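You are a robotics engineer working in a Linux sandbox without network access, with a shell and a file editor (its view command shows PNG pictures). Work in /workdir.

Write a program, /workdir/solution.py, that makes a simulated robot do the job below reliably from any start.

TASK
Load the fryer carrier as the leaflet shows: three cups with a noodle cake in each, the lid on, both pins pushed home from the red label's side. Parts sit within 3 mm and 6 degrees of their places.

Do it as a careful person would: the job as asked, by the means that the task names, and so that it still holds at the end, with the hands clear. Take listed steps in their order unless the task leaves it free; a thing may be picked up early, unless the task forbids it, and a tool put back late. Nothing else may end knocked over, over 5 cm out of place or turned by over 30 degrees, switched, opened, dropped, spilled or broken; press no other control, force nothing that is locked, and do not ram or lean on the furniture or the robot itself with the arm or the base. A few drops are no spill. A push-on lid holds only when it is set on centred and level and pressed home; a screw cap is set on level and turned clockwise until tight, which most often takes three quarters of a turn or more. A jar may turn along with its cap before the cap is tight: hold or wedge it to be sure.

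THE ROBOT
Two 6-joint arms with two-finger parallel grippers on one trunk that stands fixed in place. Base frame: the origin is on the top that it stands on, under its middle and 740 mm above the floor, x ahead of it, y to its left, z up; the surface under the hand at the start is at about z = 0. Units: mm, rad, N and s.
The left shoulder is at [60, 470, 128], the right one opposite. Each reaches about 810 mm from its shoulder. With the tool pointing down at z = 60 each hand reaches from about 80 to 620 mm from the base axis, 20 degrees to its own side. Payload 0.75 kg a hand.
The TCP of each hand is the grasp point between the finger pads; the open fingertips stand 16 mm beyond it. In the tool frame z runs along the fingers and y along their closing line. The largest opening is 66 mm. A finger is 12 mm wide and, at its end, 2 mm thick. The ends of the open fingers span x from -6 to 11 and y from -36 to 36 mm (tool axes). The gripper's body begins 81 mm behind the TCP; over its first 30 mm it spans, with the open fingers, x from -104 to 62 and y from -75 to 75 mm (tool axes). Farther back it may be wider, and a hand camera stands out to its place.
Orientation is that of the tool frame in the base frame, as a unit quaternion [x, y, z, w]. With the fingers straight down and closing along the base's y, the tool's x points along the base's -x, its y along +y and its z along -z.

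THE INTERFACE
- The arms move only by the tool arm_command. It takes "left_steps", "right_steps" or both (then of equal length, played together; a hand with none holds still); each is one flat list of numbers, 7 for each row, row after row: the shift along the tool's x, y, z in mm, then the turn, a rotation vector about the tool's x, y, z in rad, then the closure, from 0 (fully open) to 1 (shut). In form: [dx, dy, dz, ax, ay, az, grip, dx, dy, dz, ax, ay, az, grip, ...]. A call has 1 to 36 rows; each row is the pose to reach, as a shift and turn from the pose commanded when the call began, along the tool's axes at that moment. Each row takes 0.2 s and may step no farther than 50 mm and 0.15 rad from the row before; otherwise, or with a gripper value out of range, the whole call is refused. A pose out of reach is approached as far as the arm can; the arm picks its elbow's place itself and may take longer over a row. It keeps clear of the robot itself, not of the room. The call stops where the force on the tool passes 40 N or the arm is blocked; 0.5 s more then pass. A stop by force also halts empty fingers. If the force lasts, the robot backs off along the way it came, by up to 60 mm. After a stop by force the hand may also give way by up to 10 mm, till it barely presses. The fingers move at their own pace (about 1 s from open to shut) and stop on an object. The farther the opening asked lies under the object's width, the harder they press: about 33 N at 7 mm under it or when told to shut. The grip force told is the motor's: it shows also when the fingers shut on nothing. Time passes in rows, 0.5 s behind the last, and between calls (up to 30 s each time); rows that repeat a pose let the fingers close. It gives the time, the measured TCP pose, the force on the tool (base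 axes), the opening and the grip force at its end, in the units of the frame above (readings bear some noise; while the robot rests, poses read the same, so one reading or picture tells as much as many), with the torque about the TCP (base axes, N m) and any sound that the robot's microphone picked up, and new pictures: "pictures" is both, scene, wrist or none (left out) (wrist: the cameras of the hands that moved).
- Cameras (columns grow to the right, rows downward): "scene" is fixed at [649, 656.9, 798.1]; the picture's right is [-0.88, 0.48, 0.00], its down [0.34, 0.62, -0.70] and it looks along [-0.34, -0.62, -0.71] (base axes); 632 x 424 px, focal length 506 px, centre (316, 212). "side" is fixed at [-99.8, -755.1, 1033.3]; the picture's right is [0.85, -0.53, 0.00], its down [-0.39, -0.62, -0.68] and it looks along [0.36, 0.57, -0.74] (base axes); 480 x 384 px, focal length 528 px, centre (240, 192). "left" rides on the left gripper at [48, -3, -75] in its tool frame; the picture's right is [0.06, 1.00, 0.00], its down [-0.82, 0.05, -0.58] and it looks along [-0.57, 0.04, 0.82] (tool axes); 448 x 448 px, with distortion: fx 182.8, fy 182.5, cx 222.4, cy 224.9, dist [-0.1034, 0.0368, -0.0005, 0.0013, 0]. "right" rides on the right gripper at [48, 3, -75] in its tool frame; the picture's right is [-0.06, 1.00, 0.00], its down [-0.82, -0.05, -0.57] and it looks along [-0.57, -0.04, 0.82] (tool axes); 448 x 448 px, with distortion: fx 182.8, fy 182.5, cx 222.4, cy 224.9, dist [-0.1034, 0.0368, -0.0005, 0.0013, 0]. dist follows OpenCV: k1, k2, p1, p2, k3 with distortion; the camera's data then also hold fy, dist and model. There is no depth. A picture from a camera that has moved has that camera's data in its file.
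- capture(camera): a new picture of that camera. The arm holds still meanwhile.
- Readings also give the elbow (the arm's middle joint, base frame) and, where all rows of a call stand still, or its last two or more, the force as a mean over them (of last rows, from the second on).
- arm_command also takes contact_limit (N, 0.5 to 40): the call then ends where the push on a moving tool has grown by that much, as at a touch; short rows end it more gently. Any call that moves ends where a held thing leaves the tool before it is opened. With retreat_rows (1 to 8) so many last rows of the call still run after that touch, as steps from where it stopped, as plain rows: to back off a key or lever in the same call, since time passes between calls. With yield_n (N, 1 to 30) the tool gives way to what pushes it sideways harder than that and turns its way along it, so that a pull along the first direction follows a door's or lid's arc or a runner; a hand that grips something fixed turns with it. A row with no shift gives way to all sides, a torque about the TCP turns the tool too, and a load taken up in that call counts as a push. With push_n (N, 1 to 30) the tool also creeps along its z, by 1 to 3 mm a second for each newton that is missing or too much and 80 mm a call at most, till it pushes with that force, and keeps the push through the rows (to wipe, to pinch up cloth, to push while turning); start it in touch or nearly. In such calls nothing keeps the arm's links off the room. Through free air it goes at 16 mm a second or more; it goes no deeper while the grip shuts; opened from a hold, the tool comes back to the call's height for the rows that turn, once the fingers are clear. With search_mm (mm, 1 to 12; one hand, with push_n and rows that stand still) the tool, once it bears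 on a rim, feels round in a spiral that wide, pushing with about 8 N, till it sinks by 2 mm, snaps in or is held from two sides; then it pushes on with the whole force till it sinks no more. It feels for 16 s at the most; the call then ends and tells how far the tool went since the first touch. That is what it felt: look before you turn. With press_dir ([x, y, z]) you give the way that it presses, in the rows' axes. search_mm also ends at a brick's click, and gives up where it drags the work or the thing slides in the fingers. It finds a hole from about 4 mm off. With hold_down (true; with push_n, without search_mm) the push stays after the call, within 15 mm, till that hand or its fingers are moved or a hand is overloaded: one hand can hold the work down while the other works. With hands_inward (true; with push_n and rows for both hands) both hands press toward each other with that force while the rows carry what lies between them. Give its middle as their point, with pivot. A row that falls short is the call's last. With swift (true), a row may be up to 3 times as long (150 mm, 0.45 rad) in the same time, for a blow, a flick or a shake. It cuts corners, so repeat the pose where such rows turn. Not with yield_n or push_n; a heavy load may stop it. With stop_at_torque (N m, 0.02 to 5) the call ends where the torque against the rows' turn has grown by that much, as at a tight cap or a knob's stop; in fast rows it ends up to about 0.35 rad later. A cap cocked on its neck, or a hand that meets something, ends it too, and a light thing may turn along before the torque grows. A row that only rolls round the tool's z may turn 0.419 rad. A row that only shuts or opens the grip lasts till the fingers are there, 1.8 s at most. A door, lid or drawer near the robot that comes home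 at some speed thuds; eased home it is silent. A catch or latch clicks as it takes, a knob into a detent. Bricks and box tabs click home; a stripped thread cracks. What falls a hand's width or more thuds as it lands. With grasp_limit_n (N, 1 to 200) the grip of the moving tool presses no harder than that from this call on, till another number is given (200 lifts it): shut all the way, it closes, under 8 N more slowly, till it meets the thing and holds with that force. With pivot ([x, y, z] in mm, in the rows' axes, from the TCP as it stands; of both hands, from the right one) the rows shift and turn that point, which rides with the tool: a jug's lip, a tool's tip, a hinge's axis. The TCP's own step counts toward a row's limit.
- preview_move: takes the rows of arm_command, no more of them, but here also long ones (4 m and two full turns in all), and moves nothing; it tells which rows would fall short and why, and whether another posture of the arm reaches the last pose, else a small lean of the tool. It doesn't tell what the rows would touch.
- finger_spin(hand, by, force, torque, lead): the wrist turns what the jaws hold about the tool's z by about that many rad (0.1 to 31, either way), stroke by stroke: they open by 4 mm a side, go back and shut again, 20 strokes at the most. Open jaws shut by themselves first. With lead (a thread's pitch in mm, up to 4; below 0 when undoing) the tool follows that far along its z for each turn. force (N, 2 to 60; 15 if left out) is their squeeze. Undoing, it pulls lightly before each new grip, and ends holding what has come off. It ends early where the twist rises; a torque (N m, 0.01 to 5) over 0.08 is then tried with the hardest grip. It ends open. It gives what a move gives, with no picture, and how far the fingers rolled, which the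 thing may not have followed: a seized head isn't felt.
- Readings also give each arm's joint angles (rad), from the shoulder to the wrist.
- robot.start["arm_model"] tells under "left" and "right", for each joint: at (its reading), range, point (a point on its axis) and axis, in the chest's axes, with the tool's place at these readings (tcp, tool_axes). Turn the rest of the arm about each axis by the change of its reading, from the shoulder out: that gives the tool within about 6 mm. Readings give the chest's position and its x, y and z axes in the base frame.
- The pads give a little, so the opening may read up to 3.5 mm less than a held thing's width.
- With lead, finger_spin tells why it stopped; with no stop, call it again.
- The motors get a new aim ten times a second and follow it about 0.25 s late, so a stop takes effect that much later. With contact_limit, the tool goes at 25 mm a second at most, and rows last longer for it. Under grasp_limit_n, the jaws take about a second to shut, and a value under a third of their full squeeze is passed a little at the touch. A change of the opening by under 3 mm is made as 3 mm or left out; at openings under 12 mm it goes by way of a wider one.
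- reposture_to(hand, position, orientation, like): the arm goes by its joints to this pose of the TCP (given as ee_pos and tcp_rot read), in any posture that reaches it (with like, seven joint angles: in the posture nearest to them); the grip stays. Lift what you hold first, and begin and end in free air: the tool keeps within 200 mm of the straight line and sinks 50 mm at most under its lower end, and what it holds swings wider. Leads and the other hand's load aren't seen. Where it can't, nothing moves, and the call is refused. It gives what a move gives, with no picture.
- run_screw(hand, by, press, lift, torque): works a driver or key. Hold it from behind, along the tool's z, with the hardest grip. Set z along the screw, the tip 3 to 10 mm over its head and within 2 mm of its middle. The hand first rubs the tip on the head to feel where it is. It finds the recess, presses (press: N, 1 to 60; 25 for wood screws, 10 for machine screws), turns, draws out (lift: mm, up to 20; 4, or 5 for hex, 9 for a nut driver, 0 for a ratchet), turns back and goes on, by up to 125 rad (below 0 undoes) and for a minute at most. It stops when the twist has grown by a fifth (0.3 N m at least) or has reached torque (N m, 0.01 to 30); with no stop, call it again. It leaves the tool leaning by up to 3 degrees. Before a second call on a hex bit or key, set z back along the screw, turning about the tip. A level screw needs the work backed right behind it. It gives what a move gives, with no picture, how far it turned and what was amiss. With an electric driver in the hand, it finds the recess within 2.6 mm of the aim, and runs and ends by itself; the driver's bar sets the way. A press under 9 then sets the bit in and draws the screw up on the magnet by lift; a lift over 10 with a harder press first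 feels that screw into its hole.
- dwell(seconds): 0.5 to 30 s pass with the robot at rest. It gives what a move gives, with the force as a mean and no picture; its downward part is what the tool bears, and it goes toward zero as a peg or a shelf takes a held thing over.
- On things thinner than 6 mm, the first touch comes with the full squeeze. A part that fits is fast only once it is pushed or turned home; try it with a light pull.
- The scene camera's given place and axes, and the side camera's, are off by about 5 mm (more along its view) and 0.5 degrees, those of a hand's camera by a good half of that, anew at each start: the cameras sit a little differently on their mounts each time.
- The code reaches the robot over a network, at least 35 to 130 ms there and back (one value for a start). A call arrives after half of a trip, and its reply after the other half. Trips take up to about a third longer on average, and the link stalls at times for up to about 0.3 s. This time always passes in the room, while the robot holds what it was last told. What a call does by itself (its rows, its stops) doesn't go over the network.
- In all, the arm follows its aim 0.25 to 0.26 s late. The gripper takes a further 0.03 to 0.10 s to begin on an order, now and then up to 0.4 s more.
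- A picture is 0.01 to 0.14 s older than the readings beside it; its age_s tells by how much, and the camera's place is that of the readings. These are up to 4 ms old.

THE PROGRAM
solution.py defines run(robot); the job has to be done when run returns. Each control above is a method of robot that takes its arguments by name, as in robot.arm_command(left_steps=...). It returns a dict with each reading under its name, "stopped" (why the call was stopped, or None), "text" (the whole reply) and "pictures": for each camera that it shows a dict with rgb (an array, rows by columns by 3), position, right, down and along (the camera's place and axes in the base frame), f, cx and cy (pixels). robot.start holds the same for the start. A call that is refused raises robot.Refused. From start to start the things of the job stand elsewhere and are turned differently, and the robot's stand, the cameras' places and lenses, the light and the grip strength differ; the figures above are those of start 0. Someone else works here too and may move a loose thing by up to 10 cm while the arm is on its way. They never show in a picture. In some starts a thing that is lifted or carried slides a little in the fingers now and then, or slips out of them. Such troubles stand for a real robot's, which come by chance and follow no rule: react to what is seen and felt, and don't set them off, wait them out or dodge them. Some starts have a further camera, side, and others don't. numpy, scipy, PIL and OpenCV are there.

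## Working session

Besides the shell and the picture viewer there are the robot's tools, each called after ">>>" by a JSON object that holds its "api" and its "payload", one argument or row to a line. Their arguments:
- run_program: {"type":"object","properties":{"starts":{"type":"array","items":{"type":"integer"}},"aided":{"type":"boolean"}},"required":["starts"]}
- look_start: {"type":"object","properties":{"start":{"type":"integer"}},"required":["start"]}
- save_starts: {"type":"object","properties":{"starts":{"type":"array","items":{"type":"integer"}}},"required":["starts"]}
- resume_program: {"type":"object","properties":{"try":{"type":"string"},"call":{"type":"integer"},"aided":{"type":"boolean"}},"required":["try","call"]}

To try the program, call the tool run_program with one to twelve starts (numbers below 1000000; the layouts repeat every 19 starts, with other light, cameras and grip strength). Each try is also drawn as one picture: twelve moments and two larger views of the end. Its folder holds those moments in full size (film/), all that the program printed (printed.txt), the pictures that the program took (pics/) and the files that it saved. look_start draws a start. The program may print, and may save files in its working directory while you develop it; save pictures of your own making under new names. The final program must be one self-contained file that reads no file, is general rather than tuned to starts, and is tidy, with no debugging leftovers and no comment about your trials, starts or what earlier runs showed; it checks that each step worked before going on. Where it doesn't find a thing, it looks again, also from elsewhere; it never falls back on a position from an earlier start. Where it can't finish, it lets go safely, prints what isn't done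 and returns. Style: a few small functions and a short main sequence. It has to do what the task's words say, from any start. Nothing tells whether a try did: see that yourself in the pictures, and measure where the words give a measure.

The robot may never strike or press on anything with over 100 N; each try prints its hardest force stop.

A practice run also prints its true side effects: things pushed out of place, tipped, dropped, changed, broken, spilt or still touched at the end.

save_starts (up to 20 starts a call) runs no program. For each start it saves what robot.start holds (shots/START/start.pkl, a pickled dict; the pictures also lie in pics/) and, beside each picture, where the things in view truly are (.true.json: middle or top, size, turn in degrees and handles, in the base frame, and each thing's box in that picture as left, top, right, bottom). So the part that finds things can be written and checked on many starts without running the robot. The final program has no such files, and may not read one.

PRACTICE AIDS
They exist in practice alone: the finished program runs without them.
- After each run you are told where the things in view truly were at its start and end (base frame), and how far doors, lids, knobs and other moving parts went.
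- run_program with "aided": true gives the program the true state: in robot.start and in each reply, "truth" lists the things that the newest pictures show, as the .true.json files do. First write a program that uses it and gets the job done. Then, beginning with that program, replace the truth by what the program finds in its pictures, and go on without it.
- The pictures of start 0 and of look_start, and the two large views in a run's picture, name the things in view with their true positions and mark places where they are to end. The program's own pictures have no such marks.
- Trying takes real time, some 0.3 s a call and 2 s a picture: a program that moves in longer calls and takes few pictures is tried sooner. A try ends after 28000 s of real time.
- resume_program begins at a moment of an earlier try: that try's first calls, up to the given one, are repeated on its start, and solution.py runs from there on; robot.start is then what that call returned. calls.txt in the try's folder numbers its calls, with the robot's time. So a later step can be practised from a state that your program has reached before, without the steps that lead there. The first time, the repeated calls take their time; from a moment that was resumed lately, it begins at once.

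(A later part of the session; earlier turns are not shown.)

```bash
cd /workdir && ls && cat xg.py && cat xg.txt && cat build.sh && wc -l src/*.py
```

```text
a1.py
a2.py
a3.py
a4.py
a5.py
a6.py
a7.py
a8.py
b1.py
b2.py
b3.py
b4.py
b5.py
bf.py
bf2.py
br.py
build.sh
cams6.pkl
cd.pkl
cd1.py
cd2.py
cd3.py
cd4.py
cd5.py
cf.py
cg.py
ck.py
cl.py
cl2.pkl
co.py
co2.py
co3.py
col.py
cov.py
crop.py
cs.py
cs2.pkl
cs2.py
d062.txt
dev.py
dg.py
drop.py
ds.py
e1.py
e2.py
e3.py
ex2.py
exp.py
fg.py
fits.pkl
fr.pkl
fr1.py
fr2.pkl
fr3.py
fv.py
gc.pkl
gf.pkl
gx.py
gy.py
gz.py
id1.py
id2.py
id3.py
id4.py
kin.py
lag.pkl
ld.py
lg.sh
log.txt
ly.py
map.py
mc.py
me.py
mem.py
mock.py
mon.sh
ms.py
mv.py
o1.txt
o2.txt
oc.py
off.py
ov
pics
pins.py
pk.py
plan_test.py
pp.py
pt2.py
pt3.py
pt4.py
pv.py
pz.py
replay.py
res.py
restart.off
rq.py
rt.py
runs
rv.py
sh1.py
sh2.py
sh3.py
shots
slips.py
sol_006.py
sol_007.py
sol_062_clean.py
solution.py
src
src_bak1
src_bak2
src_bak3
src_bak4
src_bak5
src_bak6
stand.py
start0
stop.py
sub.py
sv.py
t1.py
te.py
tools.py
tp.py
tp2.py
tr.py
tu.py
v
vis.py
w2.py
wk.py
wk2.py
xd.py
xd2.py
xg.py
xg.txt
xn.py
ys.py
yv.py
import numpy as np
def run(robot):
    t=[robot.start['time_s']]
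    def go(gaps,**k):
        r=robot.arm_command(right_steps=[float(x) for g in gaps for x in (0,0,0,0,0,0,1-g/66)],**k)
        s='%.1fs %.1f/%.1f%s'%(r['time_s']-t[0],r['right_finger_gap'],r['right_finger_force'],'!' if r['stopped'] else ''); t[0]=r['time_s']; return s
    exec(open('/workdir/xg.txt').read())
for n in range(4): print('steps200',go([50]*2,grasp_limit_n=200),go([47]),go([44]),go([41]),go([41]),go([41]*3),go([66]*2))
for n in range(4): print('jump200',go([41],grasp_limit_n=200),go([41]),go([41]),go([41]*3),go([66]*2))
for n in range(4): print('steps7.9',go([50]*2,grasp_limit_n=7.9),go([47]),go([44]),go([41]),go([41]),go([41]*3),go([66]*2))
for n in range(4): print('jump7.9',go([41],grasp_limit_n=7.9),go([41]),go([41]),go([41]*3),go([66]*2))
for n in range(4): print('jump7.9x4',go([41]*4,grasp_limit_n=7.9),go([41]),go([41]),go([41]*3),go([66]*2))
#!/bin/bash
cd /workdir; cat src/p*.py "$@" > solution.py; python3 -c "import ast;ast.parse(open('solution.py').read())"
   90 src/p0_geometry.py
  221 src/p1_shapes.py
  209 src/p2_view.py
   78 src/p3_belief.py
  187 src/p4_arm.py
  172 src/p5_cell.py
  177 src/p6_search.py
  280 src/p7_moves.py
  497 src/p8_job.py
 1911 total
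```

```bash
cd /workdir && cat src/p4_arm.py
```

```text
# ---------------------------------------------------------------- arms

JOINTS = [0, 1, 3, 4, 5, 6]
STRETCH = 585
OPEN = 66.0


class Arm:
    """Kinematics with the learnt errors, and moves that allow for the joints' friction."""

    def __init__(self, cell, side):
        self.cell, self.side, self.belief = cell, side, cell.belief
        model, chest = cell.reply["arm_model"][side], np.array(cell.reply["chest position"])
        self.zero = np.array(model["at"])[JOINTS]
        self.limits = np.array(model["range"])[JOINTS] + (0.1, -0.1)
        self.pivots = np.array(model["point"])[JOINTS] + chest
        self.axes = np.array([axis / norm(axis) for axis in np.array(model["axis"])[JOINTS]])
        self.rest = frame(model["tcp"] + chest, turn_of(np.array(model["tool_axes"]).T))
        self.shoulder, self.wrist_length = self.pivots[1], norm(self.rest[:3, 3] - self.pivots[4])
        self.given_mount = inv(self.chain(self.joints)[0]) @ given_pose(cell.reply["pictures"][side])
        degrees = np.radians([1, 1.2, 1.2, 3, 3, 3] + [0.35] * 6 + [0.4] * 3)
        self.slot = self.belief.add(np.zeros(21), np.r_[degrees, 3, 3, 3, np.radians([0.3] * 3)])
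        self.play, self.opening, self.load, self.bracing = np.zeros(6), OPEN, None, False
        self.grasped, self.setbacks, self.troubled = None, 0, []

    @property
    def joints(self):
        return np.array(self.cell.reply[self.side + "_joint angles"])[JOINTS]

    @property
    def gap(self):
        return self.cell.reply[self.side + "_finger_gap"]

    def chain(self, joints):
        """The ideal arm's tool pose, its Jacobian, and a point on each joint's axis."""
        pose, axes, pivots = np.eye(4), [], []
        for axis, pivot, angle in zip(self.axes, self.pivots, joints - self.zero):
            axes.append(pose[:3, :3] @ axis)
            pivots.append(carry(pose, pivot))
            joint = frame(turn=axis * angle)
            joint[:3, 3] = pivot - joint[:3, :3] @ pivot
            pose = pose @ joint
        pose = pose @ self.rest
        return pose, np.vstack([np.cross(axes, pose[:3, 3] - pivots).T, np.transpose(axes)]), pivots

    def error(self, joints, state=None):
        """How far the joints truly stand from their readings: offset, scale and sag."""
        learnt = (self.belief.state if state is None else state)[self.slot]
        error = learnt[:6] + learnt[6:12] * (joints - (1, 0.3, 1.3, 0, 1.5, 0.5))
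        error[[1, 2, 4]] += learnt[12:15] * np.sin(np.cumsum(joints[[1, 2, 4]]))
        return error

    def tool(self, joints, state=None):
        return self.chain(joints + self.error(joints, state))[0]

    def pose(self):
        return self.tool(self.joints)

    def mount(self, state=None):
        return self.given_mount @ twist((self.belief.state if state is None else state)[self.slot[15:]])

    def hull(self, joints, gap):
        """Spheres around the hand and the forearm: a centre and a radius each."""
        tool, _, pivots = self.chain(joints + self.error(joints))
        hand = carry(tool, hand_points(round(gap)))
        links = path([pivots[2], pivots[4], carry(tool, (0, 0, -115))], 35)[:, :3]
        return np.vstack([np.c_[hand, np.zeros(len(hand))], np.c_[links, np.full(len(links), 42)]])

    def stretch(self, pose):
        return norm(carry(pose, (0, 0, -self.wrist_length)) - self.shoulder)

    def bearing(self, point):
        return np.arctan2(point[1] - self.shoulder[1], point[0] - self.shoulder[0])

    def lean_into_reach(self, pose):
        """The pose with its fingers swung outward just enough to be reached."""
        bearing = self.bearing(pose[:3, 3])
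        axis = np.array((np.sin(bearing), -np.cos(bearing), 0))
        for lean in np.radians(np.arange(0, 60, 0.5)):
            leaning = frame(turn=axis * lean) @ pose
            leaning[:3, 3] = pose[:3, 3]
            if self.stretch(leaning) <= STRETCH:
                return leaning
        return pose

    def solve(self, pose, near=None):
        """Joint readings that bring the tool to the pose, or None."""
        pose = self.lean_into_reach(pose)
        joints = np.array((self.bearing(pose[:3, 3]) * self.axes[0, 2], 0.2, 1.4, 0, 1.5, 0))
        if near is None:
            joints[5] = step_of(inv(self.chain(joints)[0]) @ pose)[5] * np.sign(self.chain(joints)[1][5, 5]) * -1
        else:
            joints = near + self.error(near)
        for _ in range(25):
            reached, jacobian, _ = self.chain(joints)
            step = np.linalg.solve(jacobian, gap_between(pose, reached))
            joints = joints + step * min(1, 0.4 / (abs(step).max() + 1e-12))
            if abs(step).max() < 1e-4:
                if near is None:
                    joints[5] = (joints[5] + np.pi) % (2 * np.pi) - np.pi
                joints = joints - self.error(joints - self.error(joints))
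                return joints if (joints > self.limits[:, 0]).all() and (joints < self.limits[:, 1]).all() else None
        return None

    def softness(self, joints):
        """How far the command lies beyond the joints: by their sag, and either way by their friction."""
        lever = abs(self.chain(joints)[1][2, 1]) / 300
        return np.array([(0, 15 - 17 * lever, 0, 0, -4, 0), (2.2, 6.5 + 7.5 * lever, 8, 2.5, 3.5, 3.5)]) / 1000

    def send(self, rows, **options):
        closure = float(np.clip(1 - self.opening / OPEN, 0, 1))
        numbers = [float(number) for row in rows for number in (*row, closure)]
        self.cell.moved_last = self
        self.cell.reply = self.cell.robot.arm_command(**{self.side + "_steps": numbers}, **options)
        return self.cell.reply["stopped"]

    def follow(self, course):
        """Run through joint readings, a row each."""
        while course:
            start = before = self.joints
            play, (sag, friction) = self.play, self.softness(start)
            back, rows = inv(self.chain(start + sag + play * friction)[0]), []
            while course and len(rows) < 34 and (not rows or norm(rows[-1][3:]) < 2.4):
                joints, course = course[0], course[1:]
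                play, (sag, friction) = np.clip(play + (joints - before) / 0.0012, -1, 1), self.softness(joints)
                target = step_of(back @ self.chain(joints + sag + play * friction)[0])
                last, before = rows[-1] if rows else np.zeros(6), joints
                parts = int(max(norm((target - last)[:3]) / 48, norm((target - last)[3:]) / 0.145)) + 1
                rows += list(np.linspace(last, target, parts + 1)[1:])
            stopped = self.send(rows + rows[-1:])
            moved, short = self.joints - start, (before - self.joints) / friction
            slid = (abs(moved) > 0.0025) & (moved * play > 0)
            self.play = np.clip(play + short * np.where(slid, 0.4, 1), -1, 1)
            self.belief.loosen(self.slot[:6], np.radians(0.06) * np.sqrt(abs(moved)))
            if stopped:
                self.play = np.zeros(6)
                raise Setback(f"the {self.side} arm {stopped}")

    def line_to(self, pose, pace):
        """The joint readings on the straight way to a pose, pace mm apart; None where it is out of reach."""
        start, course = self.pose(), [self.joints]
        way = gap_between(pose, start)
        count = int(max(norm(way[:3]) / pace, norm(way[3:]) / 0.1)) + 1
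        for share in np.arange(1, count + 1) / count:
            between = frame(turn=share * way[3:]) @ start
            between[:3, 3] = start[:3, 3] + share * way[:3]
            course.append(self.solve(between, course[-1]))
            if course[-1] is None:
                return None
        return course[1:]

    def slide(self, pose, pace=12.0):
        course = self.line_to(pose, pace)
        if not course:
            raise Setback("the way is out of reach")
        self.follow(course)

    def settle(self, pose, within, tries=8, point=(0, 0, 0)):
        """Go to the pose until a point of the tool is off by less than within, given along each base axis."""
        pose = self.lean_into_reach(pose)
        for _ in range(tries):
            miss = carry(pose, point) - carry(self.pose(), point)
            if norm(miss / within) < 1 and norm(gap_between(pose, self.pose())[3:]) < 0.025:
                return True
            self.slide(pose)
        return False

    def rise(self, height, pace=15.0):
        """Go up to a height: straight or, where the arm can't, by its shoulder."""
        pose = raised(self.pose(), height - self.pose()[2, 3])
        for _ in range(3):
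            if self.pose()[2, 3] < height - 12:
                by_shoulder = [self.joints - (0, 0.05 * k, 0, 0, 0, 0) for k in range(1, 5)]
                self.follow(self.line_to(pose, pace) or by_shoulder)

    def wiggle(self, radius):
        """Go round a small level circle, keeping whatever push the hand has."""
        pose, angles = self.pose(), np.linspace(0, 2 * np.pi, 10)
        poses = [flat(radius * np.cos(a), radius * np.sin(a)) @ pose for a in angles] + [pose]
        self.follow([joints for pose in poses if (joints := self.solve(pose, self.joints)) is not None])

    def set_fingers(self, opening, force=200):
        self.opening = opening
        if self.send([np.zeros(6)] * 4, grasp_limit_n=force):
            self.send([np.zeros(6)] * 3)
```

```bash
cd /workdir && cat src/p7_moves.py
```

```text
# ---------------------------------------------------------------- choosing grasps

# Height and heading of the pinch on the part, the least and the most gap of fingers that hold it, the openings
# asked for around it and on it, the force limit, and the height over its seat at which the part is lined up.
Grasp = collections.namedtuple("Grasp", "height heading least most opening closing force entry")
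GRASPS = {CUP: Grasp(33, 0, 49, 60, OPEN, 0, 22, 20), CAKE: Grasp(27, 0, 35, 42.8, OPEN, 40.5, 7.9, 46),
          LID: Grasp(17, np.pi / 2, 10, 21, 40, 0, 200, 31), PIN: Grasp(1.5, 0, 12, 23, 31, 0, 200, 0)}
PINCH, TIPS = frame((2.5, 0, 10)), frame(FINGER[1] * (1, 0, 1))
PITCHES = (0.05, 0.25, 0.45, 0.62, 0.78, 0.9)
# A way to have a part at its goal, and a plan to pick a part up for that way.
Way = collections.namedtuple("Way", "cost arm grip spot tilt roll brace", defaults=(None, 0, 0, None))
Plan = collections.namedtuple("Plan", "cost way thing grip")


def grip_on(kind, pitch, reverse=False):
    """The tool's pose in the part's frame."""
    return hand_down((0, 0, GRASPS[kind].height), GRASPS[kind].heading + np.pi * reverse, pitch) @ inv(PINCH)


def cramp(arm, pose, hull):
    """How much the hand crowds the foot and the shoulder of its own arm."""
    foot = distance_to(hull, drum(108, 0, 98, *arm.shoulder[:2])).min()
    shoulder = norm((carry(pose, [(0, 50, -100), (0, -50, -100)]) - arm.shoulder)[:, :2], axis=1).min()
    return max(10 - foot, 0) / 3 + max(148 - shoulder, 0) / 2


def effort(cell, arm, pose, gap, ignore=(), lean=False):
    """How awkward a pose of the hand is; infinite where it can't be taken. With lean it may be tilted to reach."""
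    stretch = arm.stretch(pose)
    joints = arm.solve(pose) if 150 < stretch < STRETCH + (70 if lean else -5) and pose[2, 2] < -0.5 else None
    if joints is None or joints[4] < 0.2 or arm.solve(raised(pose, CRUISE - pose[2, 3]), joints) is None:
        return np.inf
    hull = arm.hull(joints, gap)
    room = min(cell.clearance(hull, ignore), carry(pose, HAND_BODY)[:, 2].min())
    if room < 1:
        return np.inf
    reach = max(stretch - 520, 0) / 30 + max(stretch - STRETCH, 0) / 4
    wrist = abs(joints[3]) + 4 * max(0.6 - joints[4], 0) + (joints[5] / 2.7) ** 6
    doubt = sum(2 * np.exp(-norm(joints - posture) ** 2 / 0.25) for posture in arm.troubled)
    return 10 / room + cramp(arm, pose, hull) + reach + wrist + doubt + np.arccos(-pose[2, 2])


def best_turn(cell, arm, thing, pose, grip, lean=False):
    """The easiest way to have the part at a pose with this grip: its effort, and the part's turn about its axis."""
    turns = [flat(0, 0, 0, 2 * np.pi * k / thing.kind.turns) for k in range(thing.kind.turns)]
    if lean and thing.kind is PIN:
        rolls = np.arange(1, 8) * np.pi / 4 if thing.tilt else (-0.2, -0.1, 0.1, 0.2)
        turns += [frame(turn=(roll, 0, 0)) for roll in rolls]
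    gap, skew = GRASPS[thing.kind].opening, 0 if thing.tilt else 25
    return cheapest((effort(cell, arm, pose @ turn @ grip, gap, [thing], lean) + skew * abs(turn[2, 1]), turn)
                    for turn in turns)


def holds_on(cell, kind, pitches=PITCHES):
    """Each arm with each grip that it may take on a part."""
    pitches = (-0.45, -0.25) * (kind is PIN) + tuple(pitches)
    return [(arm, grip_on(kind, pitch, reverse)) for arm in cell.arms for pitch in pitches
            for reverse in {False, kind is PIN}]


def ways_to(cell, thing, spot, holds, tilt=0):
    pose = spot @ thing.kind.resting(tilt)
    ways = [Way(best_turn(cell, arm, thing, pose, grip)[0], arm, grip, spot, tilt) for arm, grip in holds]
    return [way for way in ways if way.cost < np.inf]


def plan_pick(cell, thing, pose, ways):
    best = Plan(np.inf, None, thing, None)
    for way in sorted(ways, key=lambda way: way.cost):
        if way.cost < best.cost:
            cost, turn = best_turn(cell, way.arm, thing, pose, way.grip, lean=True)
            best = cheapest([best, Plan(way.cost + cost, way, thing, turn @ way.grip)])
    return best


def free_spots(cell, thing):
    """Bare places for the part, first those that both arms reach best."""
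    places = sorted(itertools.product(range(70, 500, 30), range(-300, 301, 30)),
                    key=lambda place: max(norm(place - arm.shoulder[:2]) for arm in cell.arms))
    for place, yaw in itertools.product(places, thing.kind.yaws(0, np.pi / 4)):
        if cell.room_for(thing.kind, flat(*place, 0, yaw), [thing]) > 25:
            yield flat(*place, 0, yaw)


def plan_relay(cell, things, ways):
    """The pick that brings a part to a spot from which it can go one of the ways; its cost is that of both moves."""
    options, kind = [], things[0].kind
    for spot in itertools.islice(free_spots(cell, things[0]), 400):
        onward = plan_pick(cell, things[0], spot @ kind.resting(), ways).cost
        if onward < np.inf:
            there = ways_to(cell, things[0], spot, holds_on(cell, kind))
            plan = cheapest(plan_pick(cell, thing, thing.pose(), there) for thing in things)
            options.append(plan._replace(cost=plan.cost + onward))
        if len(options) >= 16:
            break
    return cheapest(options)


def plan_turn(cell, thing):
    """The pick that sets a tipped part upright or, where there is none, lays it so that there is."""
    holds = holds_on(cell, thing.kind, np.outer((1, -1), (0.62, 0.72, 0.85, 0.95, LYING, 2.2, 2.5)).ravel())
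    spots = list(itertools.islice(free_spots(cell, thing), 0, 40, 10))
    upright, lying = [way for spot in spots for way in ways_to(cell, thing, spot, holds)], []
    plan = plan_pick(cell, thing, thing.pose(), upright)
    for spot, yaw in itertools.product(spots if plan.cost > 8 else (), thing.kind.yaws(LYING, np.pi / 3)):
        spot = spot @ flat(0, 0, 0, yaw)
        onward = plan_pick(cell, thing, spot @ thing.kind.resting(LYING), upright).cost
        if onward < 8:
            lying += [way._replace(cost=way.cost + onward) for way in ways_to(cell, thing, spot, holds, LYING)]
    return cheapest([plan, plan_pick(cell, thing, thing.pose(), lying)])


# ---------------------------------------------------------------- handling

def yellow_share(view, thing, height=CAKE_HEIGHT, radius=12):
    """How yellow the view is along a ring round a thing's upright."""
    ring = carry(inv(view.camera()) @ thing.pose(), circle(np.array((0, 0, height)), radius)[:, :3])
    shown = view.shows(ring)
    return view.colour("yellow")[view.cells(ring[shown])].mean() if shown.mean() > 0.5 else 0


def is_holding(arm, view):
    """The gap tells, but not of a cake: the fingers are not shut on it, which would crush it."""
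    if arm.load.kind is CAKE:
        return yellow_share(view, arm.load, CAKE_HEIGHT / 2) > 0.5
    return GRASPS[arm.load.kind].least < arm.gap < GRASPS[arm.load.kind].most


def check_load(cell, arm, view, play=(0.4, 0.4, 0.4), sliding=3):
    """Measure how the part sits in the fingers: as grasped or slid down, unless a turn fits clearly better."""
    thing, guess, fits = arm.load, arm.pose() @ arm.grasped, []
    pinch, down = inv(arm.grasped) @ PINCH, np.r_[guess[2, :3], 0, 0, 0]
    for margin, cov in ((0, moved_spread(pinch, spread(play, (1, 0.7, 1))) + sliding ** 2 * np.outer(down, down)),
                        (0.12, moved_spread(pinch, spread((7, 0.4, 7), (1, 15, 1))))):
        pose, fit = cell.measure(view, thing, guess, cov)
        if (not margin) if fit.mostly_hidden else fit:
            fits.append((margin - fit.score, margin, inv(arm.pose()) @ pose))
    if not fits or not is_holding(arm, view):
        raise Setback(f"the {thing.kind.name} has slipped")
    _, turned, thing.seat = cheapest(fits)
    if turned or not sliding:
        arm.grasped = thing.seat


def look(cell, arm, thing, shift=4, degrees=2):
    """Check the hand's load and the place of a thing on the table in a new picture."""
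    view = cell.capture(arm)
    if arm.load:
        check_load(cell, arm, view)
    fit = cell.observe(view, thing, shift, degrees) if shown_length(view, thing) > 5 else Fit(None)
    if not (fit or fit.mostly_hidden or cell.observe(view, thing, 12, 8)):
        thing.lose()
        raise Setback(f"the {thing.kind.name} is not where it was")
    return view


def lower(arm, pose, within=1.5):
    """Go down to a pose without overshooting it; False if the hand is held up."""
    if arm.pose()[2, 3] > pose[2, 3] + 12:
        arm.slide(raised(pose, 7), 6)
    for _ in range(4):
        arm.slide(pose, 4)
        if not within < arm.pose()[2, 3] - pose[2, 3] < 10:
            break
    return arm.pose()[2, 3] <= pose[2, 3] + within


def pick(cell, plan):
    arm, thing, grasp = plan.way.arm, plan.thing, GRASPS[plan.thing.kind]
    over = carry(thing.pose(), thing.kind.points)[:, 2].max() - (thing.pose() @ plan.grip @ PINCH)[2, 3] + 18
    cell.go_above(arm, thing.pose() @ plan.grip)
    arm.set_fingers(grasp.opening)
    planned = thing.pose()
    look(cell, arm, thing, 6, 4)
    arm.slide(raised(thing.pose() @ plan.grip, over + 15), 20)
    look(cell, arm, thing)
    pose = thing.pose() @ plan.grip
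    moved = norm((thing.pose() - planned)[:3, 3])
    if moved > 15 or moved > 3 and effort(cell, arm, pose, arm.gap, [thing], True) == np.inf:
        raise Setback(f"the {thing.kind.name} needs another grasp")
    arm.settle(raised(pose, over), (1.5, 1.5, 4))
    if not lower(arm, pose, 2):
        raise Setback(f"the hand doesn't get down to the {thing.kind.name}")
    arm.settle(pose, (2, 2, 2), 3)
    arm.set_fingers(grasp.closing, grasp.force)
    if not grasp.least < arm.gap < grasp.most:
        raise Setback(f"the {thing.kind.name} was missed")
    arm.load, arm.grasped = thing, twist(step_of(inv(arm.pose()) @ pose) * (1, 0, 1, 0, 1, 0)) @ inv(plan.way.grip)
    thing.attach(arm, arm.grasped)
    arm.setbacks = 0
    check_load(cell, arm, cell.capture(arm), (1.5, 0.4, 1), 0)
    arm.rise(pose[2, 3] + 40, 8)


def feel_in(arm, pose):
    """Go down to a pose just inside an opening, circling where the part is held up on the rim."""
    for radius in (2, 3.5):
        arm.slide(pose, 3)
        if arm.pose()[2, 3] > pose[2, 3] + 3.5:
            arm.wiggle(radius)
        if arm.pose()[2, 3] <= pose[2, 3] + 3.5:
            return True
    return False


def let_go(arm):
    grasp = GRASPS[arm.load.kind]
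    arm.set_fingers(grasp.opening)
    if grasp.most + 7 < arm.gap < grasp.opening - 5:
        arm.set_fingers(arm.gap - 3)
    arm.load = None
    arm.rise(arm.pose()[2, 3] + 65)


def put_down(cell, arm, spot, tilt=0):
    thing, pose = arm.load, spot @ arm.load.kind.resting(tilt)
    pose = pose @ best_turn(cell, arm, thing, pose, inv(thing.seat))[1]
    cell.go_above(arm, pose @ inv(thing.seat))
    arm.slide(raised(pose @ inv(thing.seat), 30), 15)
    with contextlib.suppress(Setback):
        check_load(cell, arm, cell.capture(arm))
    lower(arm, raised(pose @ inv(thing.seat), -0.5))
    thing.put(spot, 4, 3, tilt)
    let_go(arm)


def move(cell, plan):
    if not plan.way:
        raise Setback(f"no way to move the {plan.thing.kind.name}")
    pick(cell, plan)
    put_down(cell, plan.way.arm, plan.way.spot, plan.way.tilt)


def empty_hand(cell, arm):
    """Set the arm's load down on the nearest bare place."""
    if arm.load:
        spots = sorted(free_spots(cell, arm.load), key=lambda spot: norm((spot - arm.pose())[:2, 3]))
        for tilt, spot in itertools.product((0, LYING), spots):
            if cheapest(ways_to(cell, arm.load, spot, [(arm, inv(arm.load.seat))], tilt))[0] < 5:
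                return put_down(cell, arm, spot, tilt)
        raise Setback(f"no room to set the {arm.load.kind.name} down")


def stand_up(cell, thing):
    """Turn a part that fell until it is seen to be the right way up."""
    for _ in range(4):
        if thing.dropped:
            examine(cell, thing)
        if not thing.found:
            break
        if not thing.tilt:
            thing.dropped = False
            return
        move(cell, plan_turn(cell, thing))
    raise Setback(f"the {thing.kind.name} is not the right way up")


def fetch(cell, kind, ways_for):
    """Get a part into a hand, held for one of the ways that ways_for(holds) gives; returns that way."""
    for arm in cell.arms:
        if arm.load and arm.load.kind is kind and not arm.load.dropped and arm.setbacks < 2:
            if ways := ways_for([(arm, inv(arm.load.seat))]):
                return cheapest(ways)
        empty_hand(cell, arm)
    loose = cell.loose(kind)
    for thing in loose:
        stand_up(cell, thing)
    ways = ways_for(holds_on(cell, kind))
    if not loose or not ways:
        raise Setback(f"the {kind.name}'s place is out of reach" if loose else f"no {kind.name} is found")
    plan = cheapest(plan_pick(cell, thing, thing.pose(), ways) for thing in loose)
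    if plan.cost > cheapest(ways).cost + 4 and (relay := plan_relay(cell, loose, ways))[0] + 1.5 < plan.cost:
        move(cell, relay)
        plan = plan_pick(cell, relay.thing, relay.thing.pose(), ways)
    if not plan.way:
        raise Setback(f"no way to reach the {kind.name}")
    pick(cell, plan)
    return plan.way
```

```bash
cd /workdir && cat src/p8_job.py
```

```text
# ---------------------------------------------------------------- the steps of the job

MIDDLE = (280, 0)
SHIFTS = [35 * np.array((np.cos(angle), np.sin(angle), 0)) for angle in np.arange(8) * np.pi / 4]


def pin_seat(y, depth=SHANK, roll=0):
    return frame((depth - 8 - PIN_TIP, y, HOLE), (roll, 0, 0))


def depth_of(seat):
    return seat[0, 3] + 8 + PIN_TIP


def seated(cell, kind, y):
    return next((thing for thing in cell.known(kind)
                 if thing.holder is cell.carrier and abs(thing.seat[1, 3] - y) < 20), None)


def is_in_place(cell, view, thing):
    """Whether the view shows a part at its seat; of a pin, it is noted how deep it is in."""
    if thing.kind is CAKE:
        return yellow_share(view, thing) > 0.5
    if thing.kind is PIN:
        pose, fit = cell.measure(view, thing, thing.pose(), spread((8, 1, 1), (12, 2, 2)))
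        if fit:
            thing.seat[0, 3] = (inv(cell.carrier.pose()) @ pose)[0, 3]
        return fit and yellow_share(view, thing, 0, 5) > 0.6
    pose, fit = cell.measure(view, thing, thing.pose(), spread(1.5, 1.5))
    off = step_of(inv(thing.pose()) @ pose)
    return fit and norm(off[:2]) < 5 and abs(off[2]) < 7 and norm(off[3:5]) < 0.1


def sits_at(cell, arm, thing, seat):
    """The view that shows a part at its seat in the carrier, or None. An arm that is given looks at once."""
    thing.attach(cell.carrier, seat)
    at_once, arm = [None] * bool(arm), arm or cell.nearest_arm(thing.pose())
    for _ in itertools.chain(at_once, visit(cell, arm, thing)):
        if is_in_place(cell, view := look(cell, arm, cell.carrier), thing):
            return view
    thing.lose()
    return None


def easiest(cell, pose, grips, gap, ignore=()):
    """Of some grips on a thing at this pose, the one that an arm takes best: its effort, the arm and the grip."""
    return cheapest((effort(cell, arm, pose @ grip, gap, ignore), arm, grip) for arm in cell.arms for grip in grips)


def approach(cell, arm, thing, grip, opening):
    """Bring the fingers close over a grip on a thing; returns where that grip is then seen to be."""
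    cell.go_above(arm, thing.pose() @ grip)
    arm.set_fingers(opening)
    look(cell, arm, thing)
    arm.slide(raised(thing.pose() @ grip, 30), 15)
    look(cell, arm, thing)
    arm.settle(raised(thing.pose() @ grip, 20), (1, 1, 2))
    return thing.pose() @ grip


def close_on(cell, arm, thing, grip, opening, closing=0, force=200):
    """Bring the open fingers down to a grip on a thing, and close them."""
    pose = approach(cell, arm, thing, grip, opening)
    lower(arm, raised(pose, 1), 1.5)
    arm.settle(pose, (1.5, 1.5, 0.9), 5)
    arm.set_fingers(closing, force)
    arm.send([np.zeros(6)] * 3)
    thing.loosen(4, 2)


def draw(cell, arm, thing, grip, shift):
    """Slide a thing along the table."""
    close_on(cell, arm, thing, grip, 40)
    arm.slide(frame(shift) @ arm.pose(), 4)
    thing.put(frame(shift) @ thing.spot(), 6, 4)
    arm.set_fingers(40)
    arm.rise(arm.pose()[2, 3] + 65)
    look(cell, arm, thing)


def coax_in(cell, cake, view):
    """While a cake is seen caught on its cup's rim, centre it between the fingers from one side after another."""
    headings = [0, np.pi / 2, np.pi / 4, 3 * np.pi / 4]
    while yellow_share(view, cake, RIM - CAKE_SEAT, 27) > 0.16:
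        if not headings:
            raise Setback("the cake is caught on the rim")
        over_rim = flat(0, cake.seat[1, 3], RIM + 10, headings.pop())
        grips = [over_rim @ hand_down((0, 0, 0), heading + aside, pitch) @ inv(PINCH)
                 for heading in (0, np.pi) for aside in (0, -0.3, 0.3) for pitch in PITCHES]
        cost, arm, grip = easiest(cell, cell.carrier.pose(), grips, OPEN)
        if cost < np.inf:
            close_on(cell, arm, cell.carrier, grip, OPEN, 46, GRASPS[CAKE].force)
            arm.set_fingers(OPEN)
            arm.rise(arm.pose()[2, 3] + 65)
            view = look(cell, arm, cell.carrier)
    return view


def off_centre(cell, view, cup):
    """Where the cake lies in the cup's frame, from matching a bright disc to what the rim leaves to be seen."""
    local = inv(view.camera()) @ cell.measure(view, cup, cup.pose(), spread(1, 0.2))[0]
    eye, grid = inv(local)[:3, 3], np.mgrid[-30:30.1:0.5, -30:30.1:0.5, 38:39][..., 0].T
    bright = view.colour("yellow") * view.lab(view.gains)[..., 0] ** 2
    top = cv2.remap(bright, np.float32(view.project(carry(local, grid))), None, cv2.INTER_CUBIC)
    at_rim = grid + (eye - grid) * (CUP_HEIGHT - grid[..., 2:]) / (eye - grid)[..., 2:]
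    shown, radius = norm(at_rim[..., :2], axis=2) < 24.7, norm(grid[..., :2], axis=2)
    slopes = zip(np.gradient(cv2.GaussianBlur(top, (0, 0), 1.4)), np.gradient(np.tanh((22.25 - radius) / 0.7)))
    match = sum(cv2.filter2D(seen * shown, -1, disc) for seen, disc in slopes)
    return grid[radius < 3.3][match[radius < 3.3].argmax()] * (1, 1, 0)


def drag_cake(cell, cake, cup, offset):
    """Draw a cake to its cup's middle with a light touch on its top; returns a new view of it."""
    grips = [hand_down(carry(cake.seat, (0, 0, CAKE_HEIGHT - 2.5)) + offset, heading, pitch) @ inv(TIPS)
             for heading in np.arange(12) * np.pi / 6 for pitch in PITCHES]
    cost, arm, grip = easiest(cell, cell.carrier.pose(), grips, 20, [cup, cake])
    if cost == np.inf:
        raise Setback("the cake's top is out of reach")
    pose = approach(cell, arm, cell.carrier, grip, 20)
    lower(arm, raised(pose, 5), 1)
    arm.slide(pose, 1.5)
    arm.slide(frame(-1.45 * cell.carrier.pose()[:3, :3] @ offset) @ arm.pose(), 0.7)
    arm.rise(pose[2, 3] + 75, 8)
    arm.set_fingers(OPEN)
    return look(cell, arm, cell.carrier)


def centre_cake(cell, y, view):
    """The fingers don't fit into the cup, so a cake falls the last bit and may land on the rim or by the wall."""
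    cake, cup = seated(cell, CAKE, y), seated(cell, CUP, y)
    view = coax_in(cell, cake, view)
    for allowed in (1.2, 1.45, 1.7, 2, 2.4, 2.4):
        offset = cup.seat[:3, :3] @ off_centre(cell, view, cup)
        if norm(offset) < allowed:
            return
        view = drag_cake(cell, cake, cup, offset)
    print("Not done: centring a cake in its cup")


def bring(cell, kind, seat):
    """Bring a cup, a cake or the lid to its seat and let go of it; returns the arm and the part."""
    lowest = cell.carrier.pose() @ raised(seat, 25 * (kind is CAKE))
    arm = fetch(cell, kind, functools.partial(ways_to, cell, Thing(Belief(), kind), lowest)).arm
    thing, entry = arm.load, GRASPS[kind].entry
    turn = best_turn(cell, arm, thing, lowest, inv(thing.seat))[1]

    def goal(above=0, aside=0):
        return cell.carrier.pose() @ flat(aside, 0, above) @ seat @ turn @ inv(thing.seat)

    cell.go_above(arm, goal(0, -70 * (kind is LID)))
    look(cell, arm, cell.carrier)
    if kind is LID:  # It hides the carrier once it is over it.
        arm.slide(goal(max(entry + 10, arm.pose()[2, 3] - goal()[2, 3] - 15)), 15)
        arm.slide(goal(entry + 10), 15)
        check_load(cell, arm, cell.capture(arm))
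    else:
        arm.slide(goal(entry + 10), 15)
        look(cell, arm, cell.carrier)
    arm.settle(goal(entry), (0.8, 0.8, 2.5), 10)
    cell.carrier.loosen(1, 0.5)
    if kind is CAKE:
        release = goal(RIM + 5 - carry(goal(), hand_points(42))[:, 2].min())
        arrived = lower(arm, release, 3) and arm.settle(release, (1.2, 1.2, 2), 5)
        arrived = arrived or norm(gap_between(release, arm.pose())[:3]) < 3
    else:
        if all(feel_in(arm, goal(above)) for above in range(entry - 13, 0, -11)):
            lower(arm, goal(-1), 3)
        check_load(cell, arm, cell.capture(arm))
        arrived = (inv(cell.carrier.pose()) @ thing.pose())[2, 3] < seat[2, 3] + 4
    if not arrived:
        raise Setback(f"the {kind.name} doesn't go in")
    thing.attach(cell.carrier, seat @ turn)
    let_go(arm)
    return arm, thing


def set_in(cell, kind, y, height):
    """Fill a seat, unless a part that got away already sits in it."""
    seat = flat(0, y, height)
    stray = seated(cell, kind, y) or next(iter(cell.missing(kind)), None)
    view = stray and sits_at(cell, None, stray, seat)
    view = view or sits_at(cell, *bring(cell, kind, seat), seat)
    if not view:
        raise Setback(f"the {kind.name} doesn't sit in its place")
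    if kind is CAKE:
        centre_cake(cell, y, view)


def braces(cell, arm, y):
    """Ways to press the shut fingers on the lid, the nearer to the post the better: cost, pose and hull."""
    options = []
    points = [(0, along, RIM + (31 if abs(along) < 28 else 4)) for along in (-75, -42, -15, 15, 42, 75)]
    for point, heading, pitch in itertools.product(points, np.arange(12) * np.pi / 6, (0.2, 0.45, 0.65, 0.85)):
        grip = hand_down(point, heading, pitch) @ inv(TIPS)
        cost = effort(cell, arm, cell.carrier.pose() @ raised(grip, 8), 0) + ((point[1] - y) / 68) ** 2
        if cost < np.inf and (joints := arm.solve(cell.carrier.pose() @ grip)) is not None:
            options.append((cost, grip, arm.hull(joints, 0)))
    return sorted(options, key=lambda option: option[0])


def ways_to_post(cell, y, holds):
    """Ways to feed a pin into the post while the other hand holds the carrier down."""
    ways, braces_of, gap = [], functools.cache(lambda arm: braces(cell, arm, y)), GRASPS[PIN].opening
    for (arm, grip), roll in itertools.product(holds, (0, -0.25, 0.25)):
        poses = [cell.carrier.pose() @ raised(pin_seat(y, depth, roll), up) @ grip
                 for depth, up in ((20, 0), (-12, 0), (-12, 70))]
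        cost = max(effort(cell, arm, pose, gap, cell.known(PIN)) for pose in poses)
        cost += 6 * abs(roll) + 3 * (grip[0, 0] > 0)
        if cost < np.inf:
            hull, best = np.vstack([arm.hull(arm.solve(pose), gap) for pose in poses]), (np.inf,)
            for more, hold, other_hull in braces_of(cell.other(arm)):
                room = room_between(hull, other_hull) if more < best[0] else 0
                best = cheapest([best, (more + 10 / room if room > 1 else np.inf, hold)])
            ways += [Way(cost + best[0], arm, grip, roll=roll, brace=best[1])] if best[0] < np.inf else []
    return ways


def brace(cell, arm, grip):
    """Hold the carrier down with the shut fingers on the lid, pressing a little inward so that they don't creep out."""
    cell.go_above(arm, cell.carrier.pose() @ grip)
    look(cell, arm, cell.carrier)
    arm.set_fingers(0, 10)
    pose = cell.carrier.pose() @ grip
    arm.slide(raised(pose, 45), 15)
    arm.settle(raised(pose, 35), (3, 3, 5))
    arm.bracing = True
    lower(arm, pose, 2)
    press = carry(flat(0, 0, 0, arm.bearing(pose[:3, 3])), (-0.33, 0, -0.94)) @ arm.pose()[:3, :3]
    arm.send([np.zeros(6)] * 10, push_n=25, hold_down=True, press_dir=press.tolist())
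    cell.carrier.loosen(6, 1.5)


def unbrace(arm):
    if arm.bracing:
        arm.bracing = False
        arm.rise(CRUISE - 10)
        arm.set_fingers(OPEN)


def touch_hole(arm, goal):
    """Bring the pin's tip to the mouth of its hole; where it drifts on the last bit, allow for that and try again."""
    tip, aside = carry(arm.load.seat, (PIN_TIP, 0, 0)), np.zeros(3)
    for _ in range(4):
        arm.settle(goal(-2.5), (1.2, 1.2, 0.8), 6, tip)
        arm.slide(frame(aside) @ goal(0.3), 3)
        miss, along = carry(goal(0), tip) - carry(arm.pose(), tip), arm.load.pose()[:3, 0]
        miss -= miss @ along * along
        if norm(miss) < 1.1:
            break
        aside += 0.5 * miss


def feed_pin(cell, arm, y, roll, lift):
    """Push the pin at its hole for as long as it advances, giving way up and down; returns how deep it got.

    Its tip is aimed higher by lift, and then also tilted up, as a pin that droops in the fingers needs.
    """
    seat, depths, tip = arm.load.seat, [], flat(PIN_TIP, 0)
    tilt = tip @ frame(turn=(0, -0.016 * max(lift, 0), 0)) @ inv(tip)

    def goal(depth):
        return cell.carrier.pose() @ raised(pin_seat(y, depth, roll), lift) @ tilt @ inv(seat)

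    def reached():
        return depth_of(inv(cell.carrier.pose()) @ arm.pose() @ seat)

    touch_hole(arm, goal)
    while True:
        for _ in range(2):
            arm.slide(goal(reached() + 3), 3)
        upward = cell.reply[arm.side + "_force"][2]
        lift += 0.3 * (np.clip(upward, -9, 9) - np.clip(upward, -4, 4))
        look(cell, arm, cell.carrier)
        depths.append(reached())
        if norm(step_of(inv(seat) @ arm.load.seat)[3:]) > 0.25:
            raise Setback("the pin has turned in the fingers")
        missed = len(depths) > 1 and depths[-1] < 1.5
        if missed or depths[-1] > 18 or len(depths) > 3 and depths[-1] < depths[-4] + 2.5:
            return depths[-1]


def look_across(cell, arm):
    """Measure with the other hand's camera whether the held pin droops, which its own camera tells badly."""
    view, pin = cell.capture(cell.other(arm)), arm.load
    if shown_length(view, pin) > 40 and cell.observe(view, cell.carrier, 1, 0.5):
        pose, fit = cell.measure(view, pin, pin.pose(), spread((1.5, 0.4, 2.5), (2, 5, 0.5)))
        if fit and 0.025 < (pin.pose() - pose)[2, 0] < 0.15:
            pin.seat = inv(arm.pose()) @ pose


def draw_back(cell, arm):
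    depth = depth_of(inv(cell.carrier.pose()) @ arm.pose() @ arm.grasped)
    arm.settle(flat(*cell.carrier.pose()[:2, 0] * -max(1.5 * depth + 9, 1)) @ arm.pose(), 2.5, 5)


def insert_pin(cell, arm, y, roll):
    """Put the pin so far into its post that the gripper can span its head and the post."""
    def before_hole(distance):
        return cell.carrier.pose() @ pin_seat(y, -distance, roll) @ inv(arm.load.seat)

    cell.go_above(arm, before_hole(12))
    look(cell, arm, cell.carrier)
    arm.slide(raised(before_hole(12), 12), 15)
    arm.slide(before_hole(9), 3)
    braced = cell.other(arm).pose()
    for lift in (0, 2, -2, 4, 1, -4, 6):
        look(cell, arm, cell.carrier)
        look_across(cell, arm)
        try:
            depth = feed_pin(cell, arm, y, roll, lift)
        except Setback:
            draw_back(cell, arm)
            raise
        if depth > 15:
            arm.load.attach(cell.carrier, pin_seat(y, depth, roll))
            return let_go(arm)
        draw_back(cell, arm)
        if cell.other(arm).pose()[2, 3] < braced[2, 3] - 10:
            raise Setback("the hand that holds the carrier down has slid off")
    raise Setback("the pin doesn't go in")


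def pull_pin(cell, pin, y):
    """Take out a pin that is not far enough in to be squeezed home, and lay it down."""
    ways = ways_to_post(cell, y, holds_on(cell, PIN))
    if not ways:
        raise Setback("a pin is out of reach")
    way = cheapest(ways)
    brace(cell, cell.other(way.arm), way.brace)
    close_on(cell, way.arm, cell.carrier, pin_seat(y, depth_of(pin.seat), way.roll) @ way.grip, GRASPS[PIN].opening)
    way.arm.load, way.arm.grasped = pin, inv(way.grip)
    pin.attach(way.arm, way.arm.grasped)
    draw_back(cell, way.arm)
    cell.park(way.arm)
    unbrace(cell.other(way.arm))
    empty_hand(cell, way.arm)


def end_grips(skew=0):
    """Grips that close along a pin, with the fingertips just over its shank."""
    return [frame(turn=(roll, 0, 0)) @ frame(turn=(0, skew, 0)) @ hand_down((0, 0, 3), heading) @ frame((-3.5, 0, -16))
            for roll in np.linspace(-0.75, 0.75, 11) for heading in (-np.pi / 2, np.pi / 2)]


def plan_squeeze(cell, y, depth):
    """The arm and its grip on the carrier with one finger on the pin's head and one behind the post."""
    middle = flat(8 - (16 + PIN_HEAD + PIN_TIP - depth) / 2, y, HOLE)
    return easiest(cell, cell.carrier.pose(), [middle @ grip for grip in end_grips(-0.11)], OPEN, cell.known(PIN))


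def squeeze_pin(cell, pin, y):
    """Push the pin home; the fingers' gap and a picture tell that it is."""
    cost, arm, grip = plan_squeeze(cell, y, depth_of(pin.seat))
    if cost == np.inf:
        raise Setback("a pin is out of reach")
    close_on(cell, arm, cell.carrier, grip, OPEN)
    gap = arm.gap
    arm.set_fingers(min(gap + 12, OPEN))
    arm.rise(arm.pose()[2, 3] + 45, 8)
    if not (sits_at(cell, arm, pin, pin_seat(y)) and 38 < gap < 41.5 and depth_of(pin.seat) > SHANK - 2):
        raise Setback("the pin is not home")


def pin_effort(cell, posts, shift):
    """How awkward the worst of these posts, or of the loose pins, would be with the carrier shifted."""
    cell.belief.state[cell.carrier.slot] += shift
    pose, cost, holds = cell.carrier.pose(), np.inf, holds_on(cell, PIN)
    if not any(shift) or cell.room_for(CARRIER, pose, [cell.carrier]) > 8:
        costs = [plan_pick(cell, pin, pin.pose(), [Way(0, *hold) for hold in holds]).cost for pin in cell.loose(PIN)]
        for y in posts:
            feeding = 0 if seated(cell, PIN, y) else cheapest(ways_to_post(cell, y, holds))[0]
            costs.append(feeding + plan_squeeze(cell, y, 20)[0])
        cost = min(max(costs), 100 + norm(pose[:2, 3] - MIDDLE))
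    cell.belief.state[cell.carrier.slot] -= shift
    return cost


def ease_carrier(cell, posts):
    """Where a post can't be worked on well, draw the carrier a little way by the lid's knob."""
    cost, lid = pin_effort(cell, posts, np.zeros(3)), seated(cell, LID, 0)
    if cost < (100 if cell.carrier_drawn else 15):
        return
    eased, shift = cheapest((pin_effort(cell, posts, shift), shift) for shift in SHIFTS)
    if eased + 2 < cost:
        ways = ways_to(cell, lid, raised(frame(shift) @ lid.pose(), 10), holds_on(cell, LID))
        plan = plan_pick(cell, lid, lid.pose(), ways)
        if not plan.way:
            raise Setback("the carrier can't be drawn nearer")
        draw(cell, plan.way.arm, cell.carrier, lid.seat @ plan.grip, shift)
        cell.carrier_drawn = True


def ease_pin(cell, pin):
    """Where the fingers have no room beside a loose pin, draw it into the open by the ends of its head."""
    pose, ways = pin.pose(), [Way(0, *hold) for hold in holds_on(cell, PIN)]
    cost, room, options = plan_pick(cell, pin, pose, ways).cost, min(cell.room_for(PIN, pose, [pin]), 5), []
    for shift in SHIFTS * bool(cost > 20):
        if all(cell.room_for(PIN, frame(share * shift) @ pose, [pin]) > room for share in (0.3, 0.6, 1)):
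            drawing, arm, grip = easiest(cell, pose, end_grips(), 40, [pin])
            drawing = max(drawing, effort(cell, arm, frame(shift) @ pose @ grip, 40, [pin]))
            options.append((drawing + plan_pick(cell, pin, frame(shift) @ pose, ways).cost, arm, pin, grip, shift))
    if cheapest(options)[0] < cost:
        draw(cell, *cheapest(options)[1:])


def lock(cell, y):
    for arm in cell.arms:
        empty_hand(cell, arm)
    if cell.missing(PIN) and not seated(cell, PIN, y):
        sits_at(cell, None, cell.missing(PIN)[0], pin_seat(y, 24))
    if seated(cell, PIN, y) and depth_of(seated(cell, PIN, y).seat) < 14:
        pull_pin(cell, seated(cell, PIN, y), y)
    for pin in cell.loose(PIN):
        stand_up(cell, pin)
        ease_pin(cell, pin)
    ease_carrier(cell, [post for post in POSTS if post >= y])
    if not seated(cell, PIN, y):
        way = fetch(cell, PIN, functools.partial(ways_to_post, cell, y))
        brace(cell, cell.other(way.arm), way.brace)
        insert_pin(cell, way.arm, y, way.roll)
        cell.park(way.arm)
        unbrace(cell.other(way.arm))
    squeeze_pin(cell, seated(cell, PIN, y), y)


def get_ready(cell):
    """Find everything, and calibrate both arms on the carrier."""
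    for thing in cell.things:
        thing.lose()
    views = search(cell, [], (CARRIER,))
    identify(cell, views, (LEAFLET,))
    for arm in cell.arms:
        calibrate(cell, arm)
    identify(cell, views, (LEAFLET, DISH))
    search(cell, views, PARTS)


def clear_hand(cell, arm):
    """Lift the hand clear, letting go of anything but a load that it holds well."""
    unbrace(arm)
    for height, wider in ((0, 15), (CRUISE + 40, OPEN)):
        arm.rise(height)
        if arm.load and not is_holding(arm, cell.capture(arm)):
            arm.load.lose(dropped=True)
            arm.load = None
        if not arm.load and arm.gap < OPEN - 5:
            arm.set_fingers(min(arm.gap + wider, OPEN))


def recover(cell):
    """Get the hands clear and look for whatever has been lost."""
    cell.moved_last.troubled.append(cell.moved_last.joints)
    for arm in sorted(cell.arms, key=lambda arm: arm.bracing):
        arm.setbacks += 1
        clear_hand(cell, arm)
    search(cell, [cell.capture(arm) for arm in cell.arms], PARTS)


def withdraw(cell):
    for arm in cell.arms:
        empty_hand(cell, arm)
        cell.park(arm)


def works(cell, step, *arguments):
    try:
        step(cell, *arguments)
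    except (Setback, cell.robot.Refused, np.linalg.LinAlgError) as trouble:
        print("Setback:", trouble)
        return False
    return True


def attempt(cell, step, *arguments):
    """Try a step until it works, recovering in between; False if it never does."""
    for _ in range(7):
        if works(cell, step, *arguments):
            return True
        if not any(works(cell, recover) for _ in range(3)):
            break
    return False


def run(robot):
    cell = Cell(robot)
    for arm in cell.arms:
        find_fingers(cell, arm, View(robot.start["pictures"][arm.side], arm))
    steps = [("finding the parts", get_ready),
             *[(f"cup {k}", set_in, CUP, y, FLOOR) for k, y in enumerate(WELLS, 1)],
             *[(f"cake {k}", set_in, CAKE, y, CAKE_SEAT) for k, y in enumerate(WELLS, 1)],
             ("lid", set_in, LID, 0, RIM),
             *[(f"pin {k}", lock, y) for k, y in enumerate(POSTS, 1)]]
    while steps and attempt(cell, *steps[0][1:]):
        print("Done:", steps.pop(0)[0])
    if steps:
        print("Not done:", ", ".join(step[0] for step in steps))
    attempt(cell, withdraw)
```

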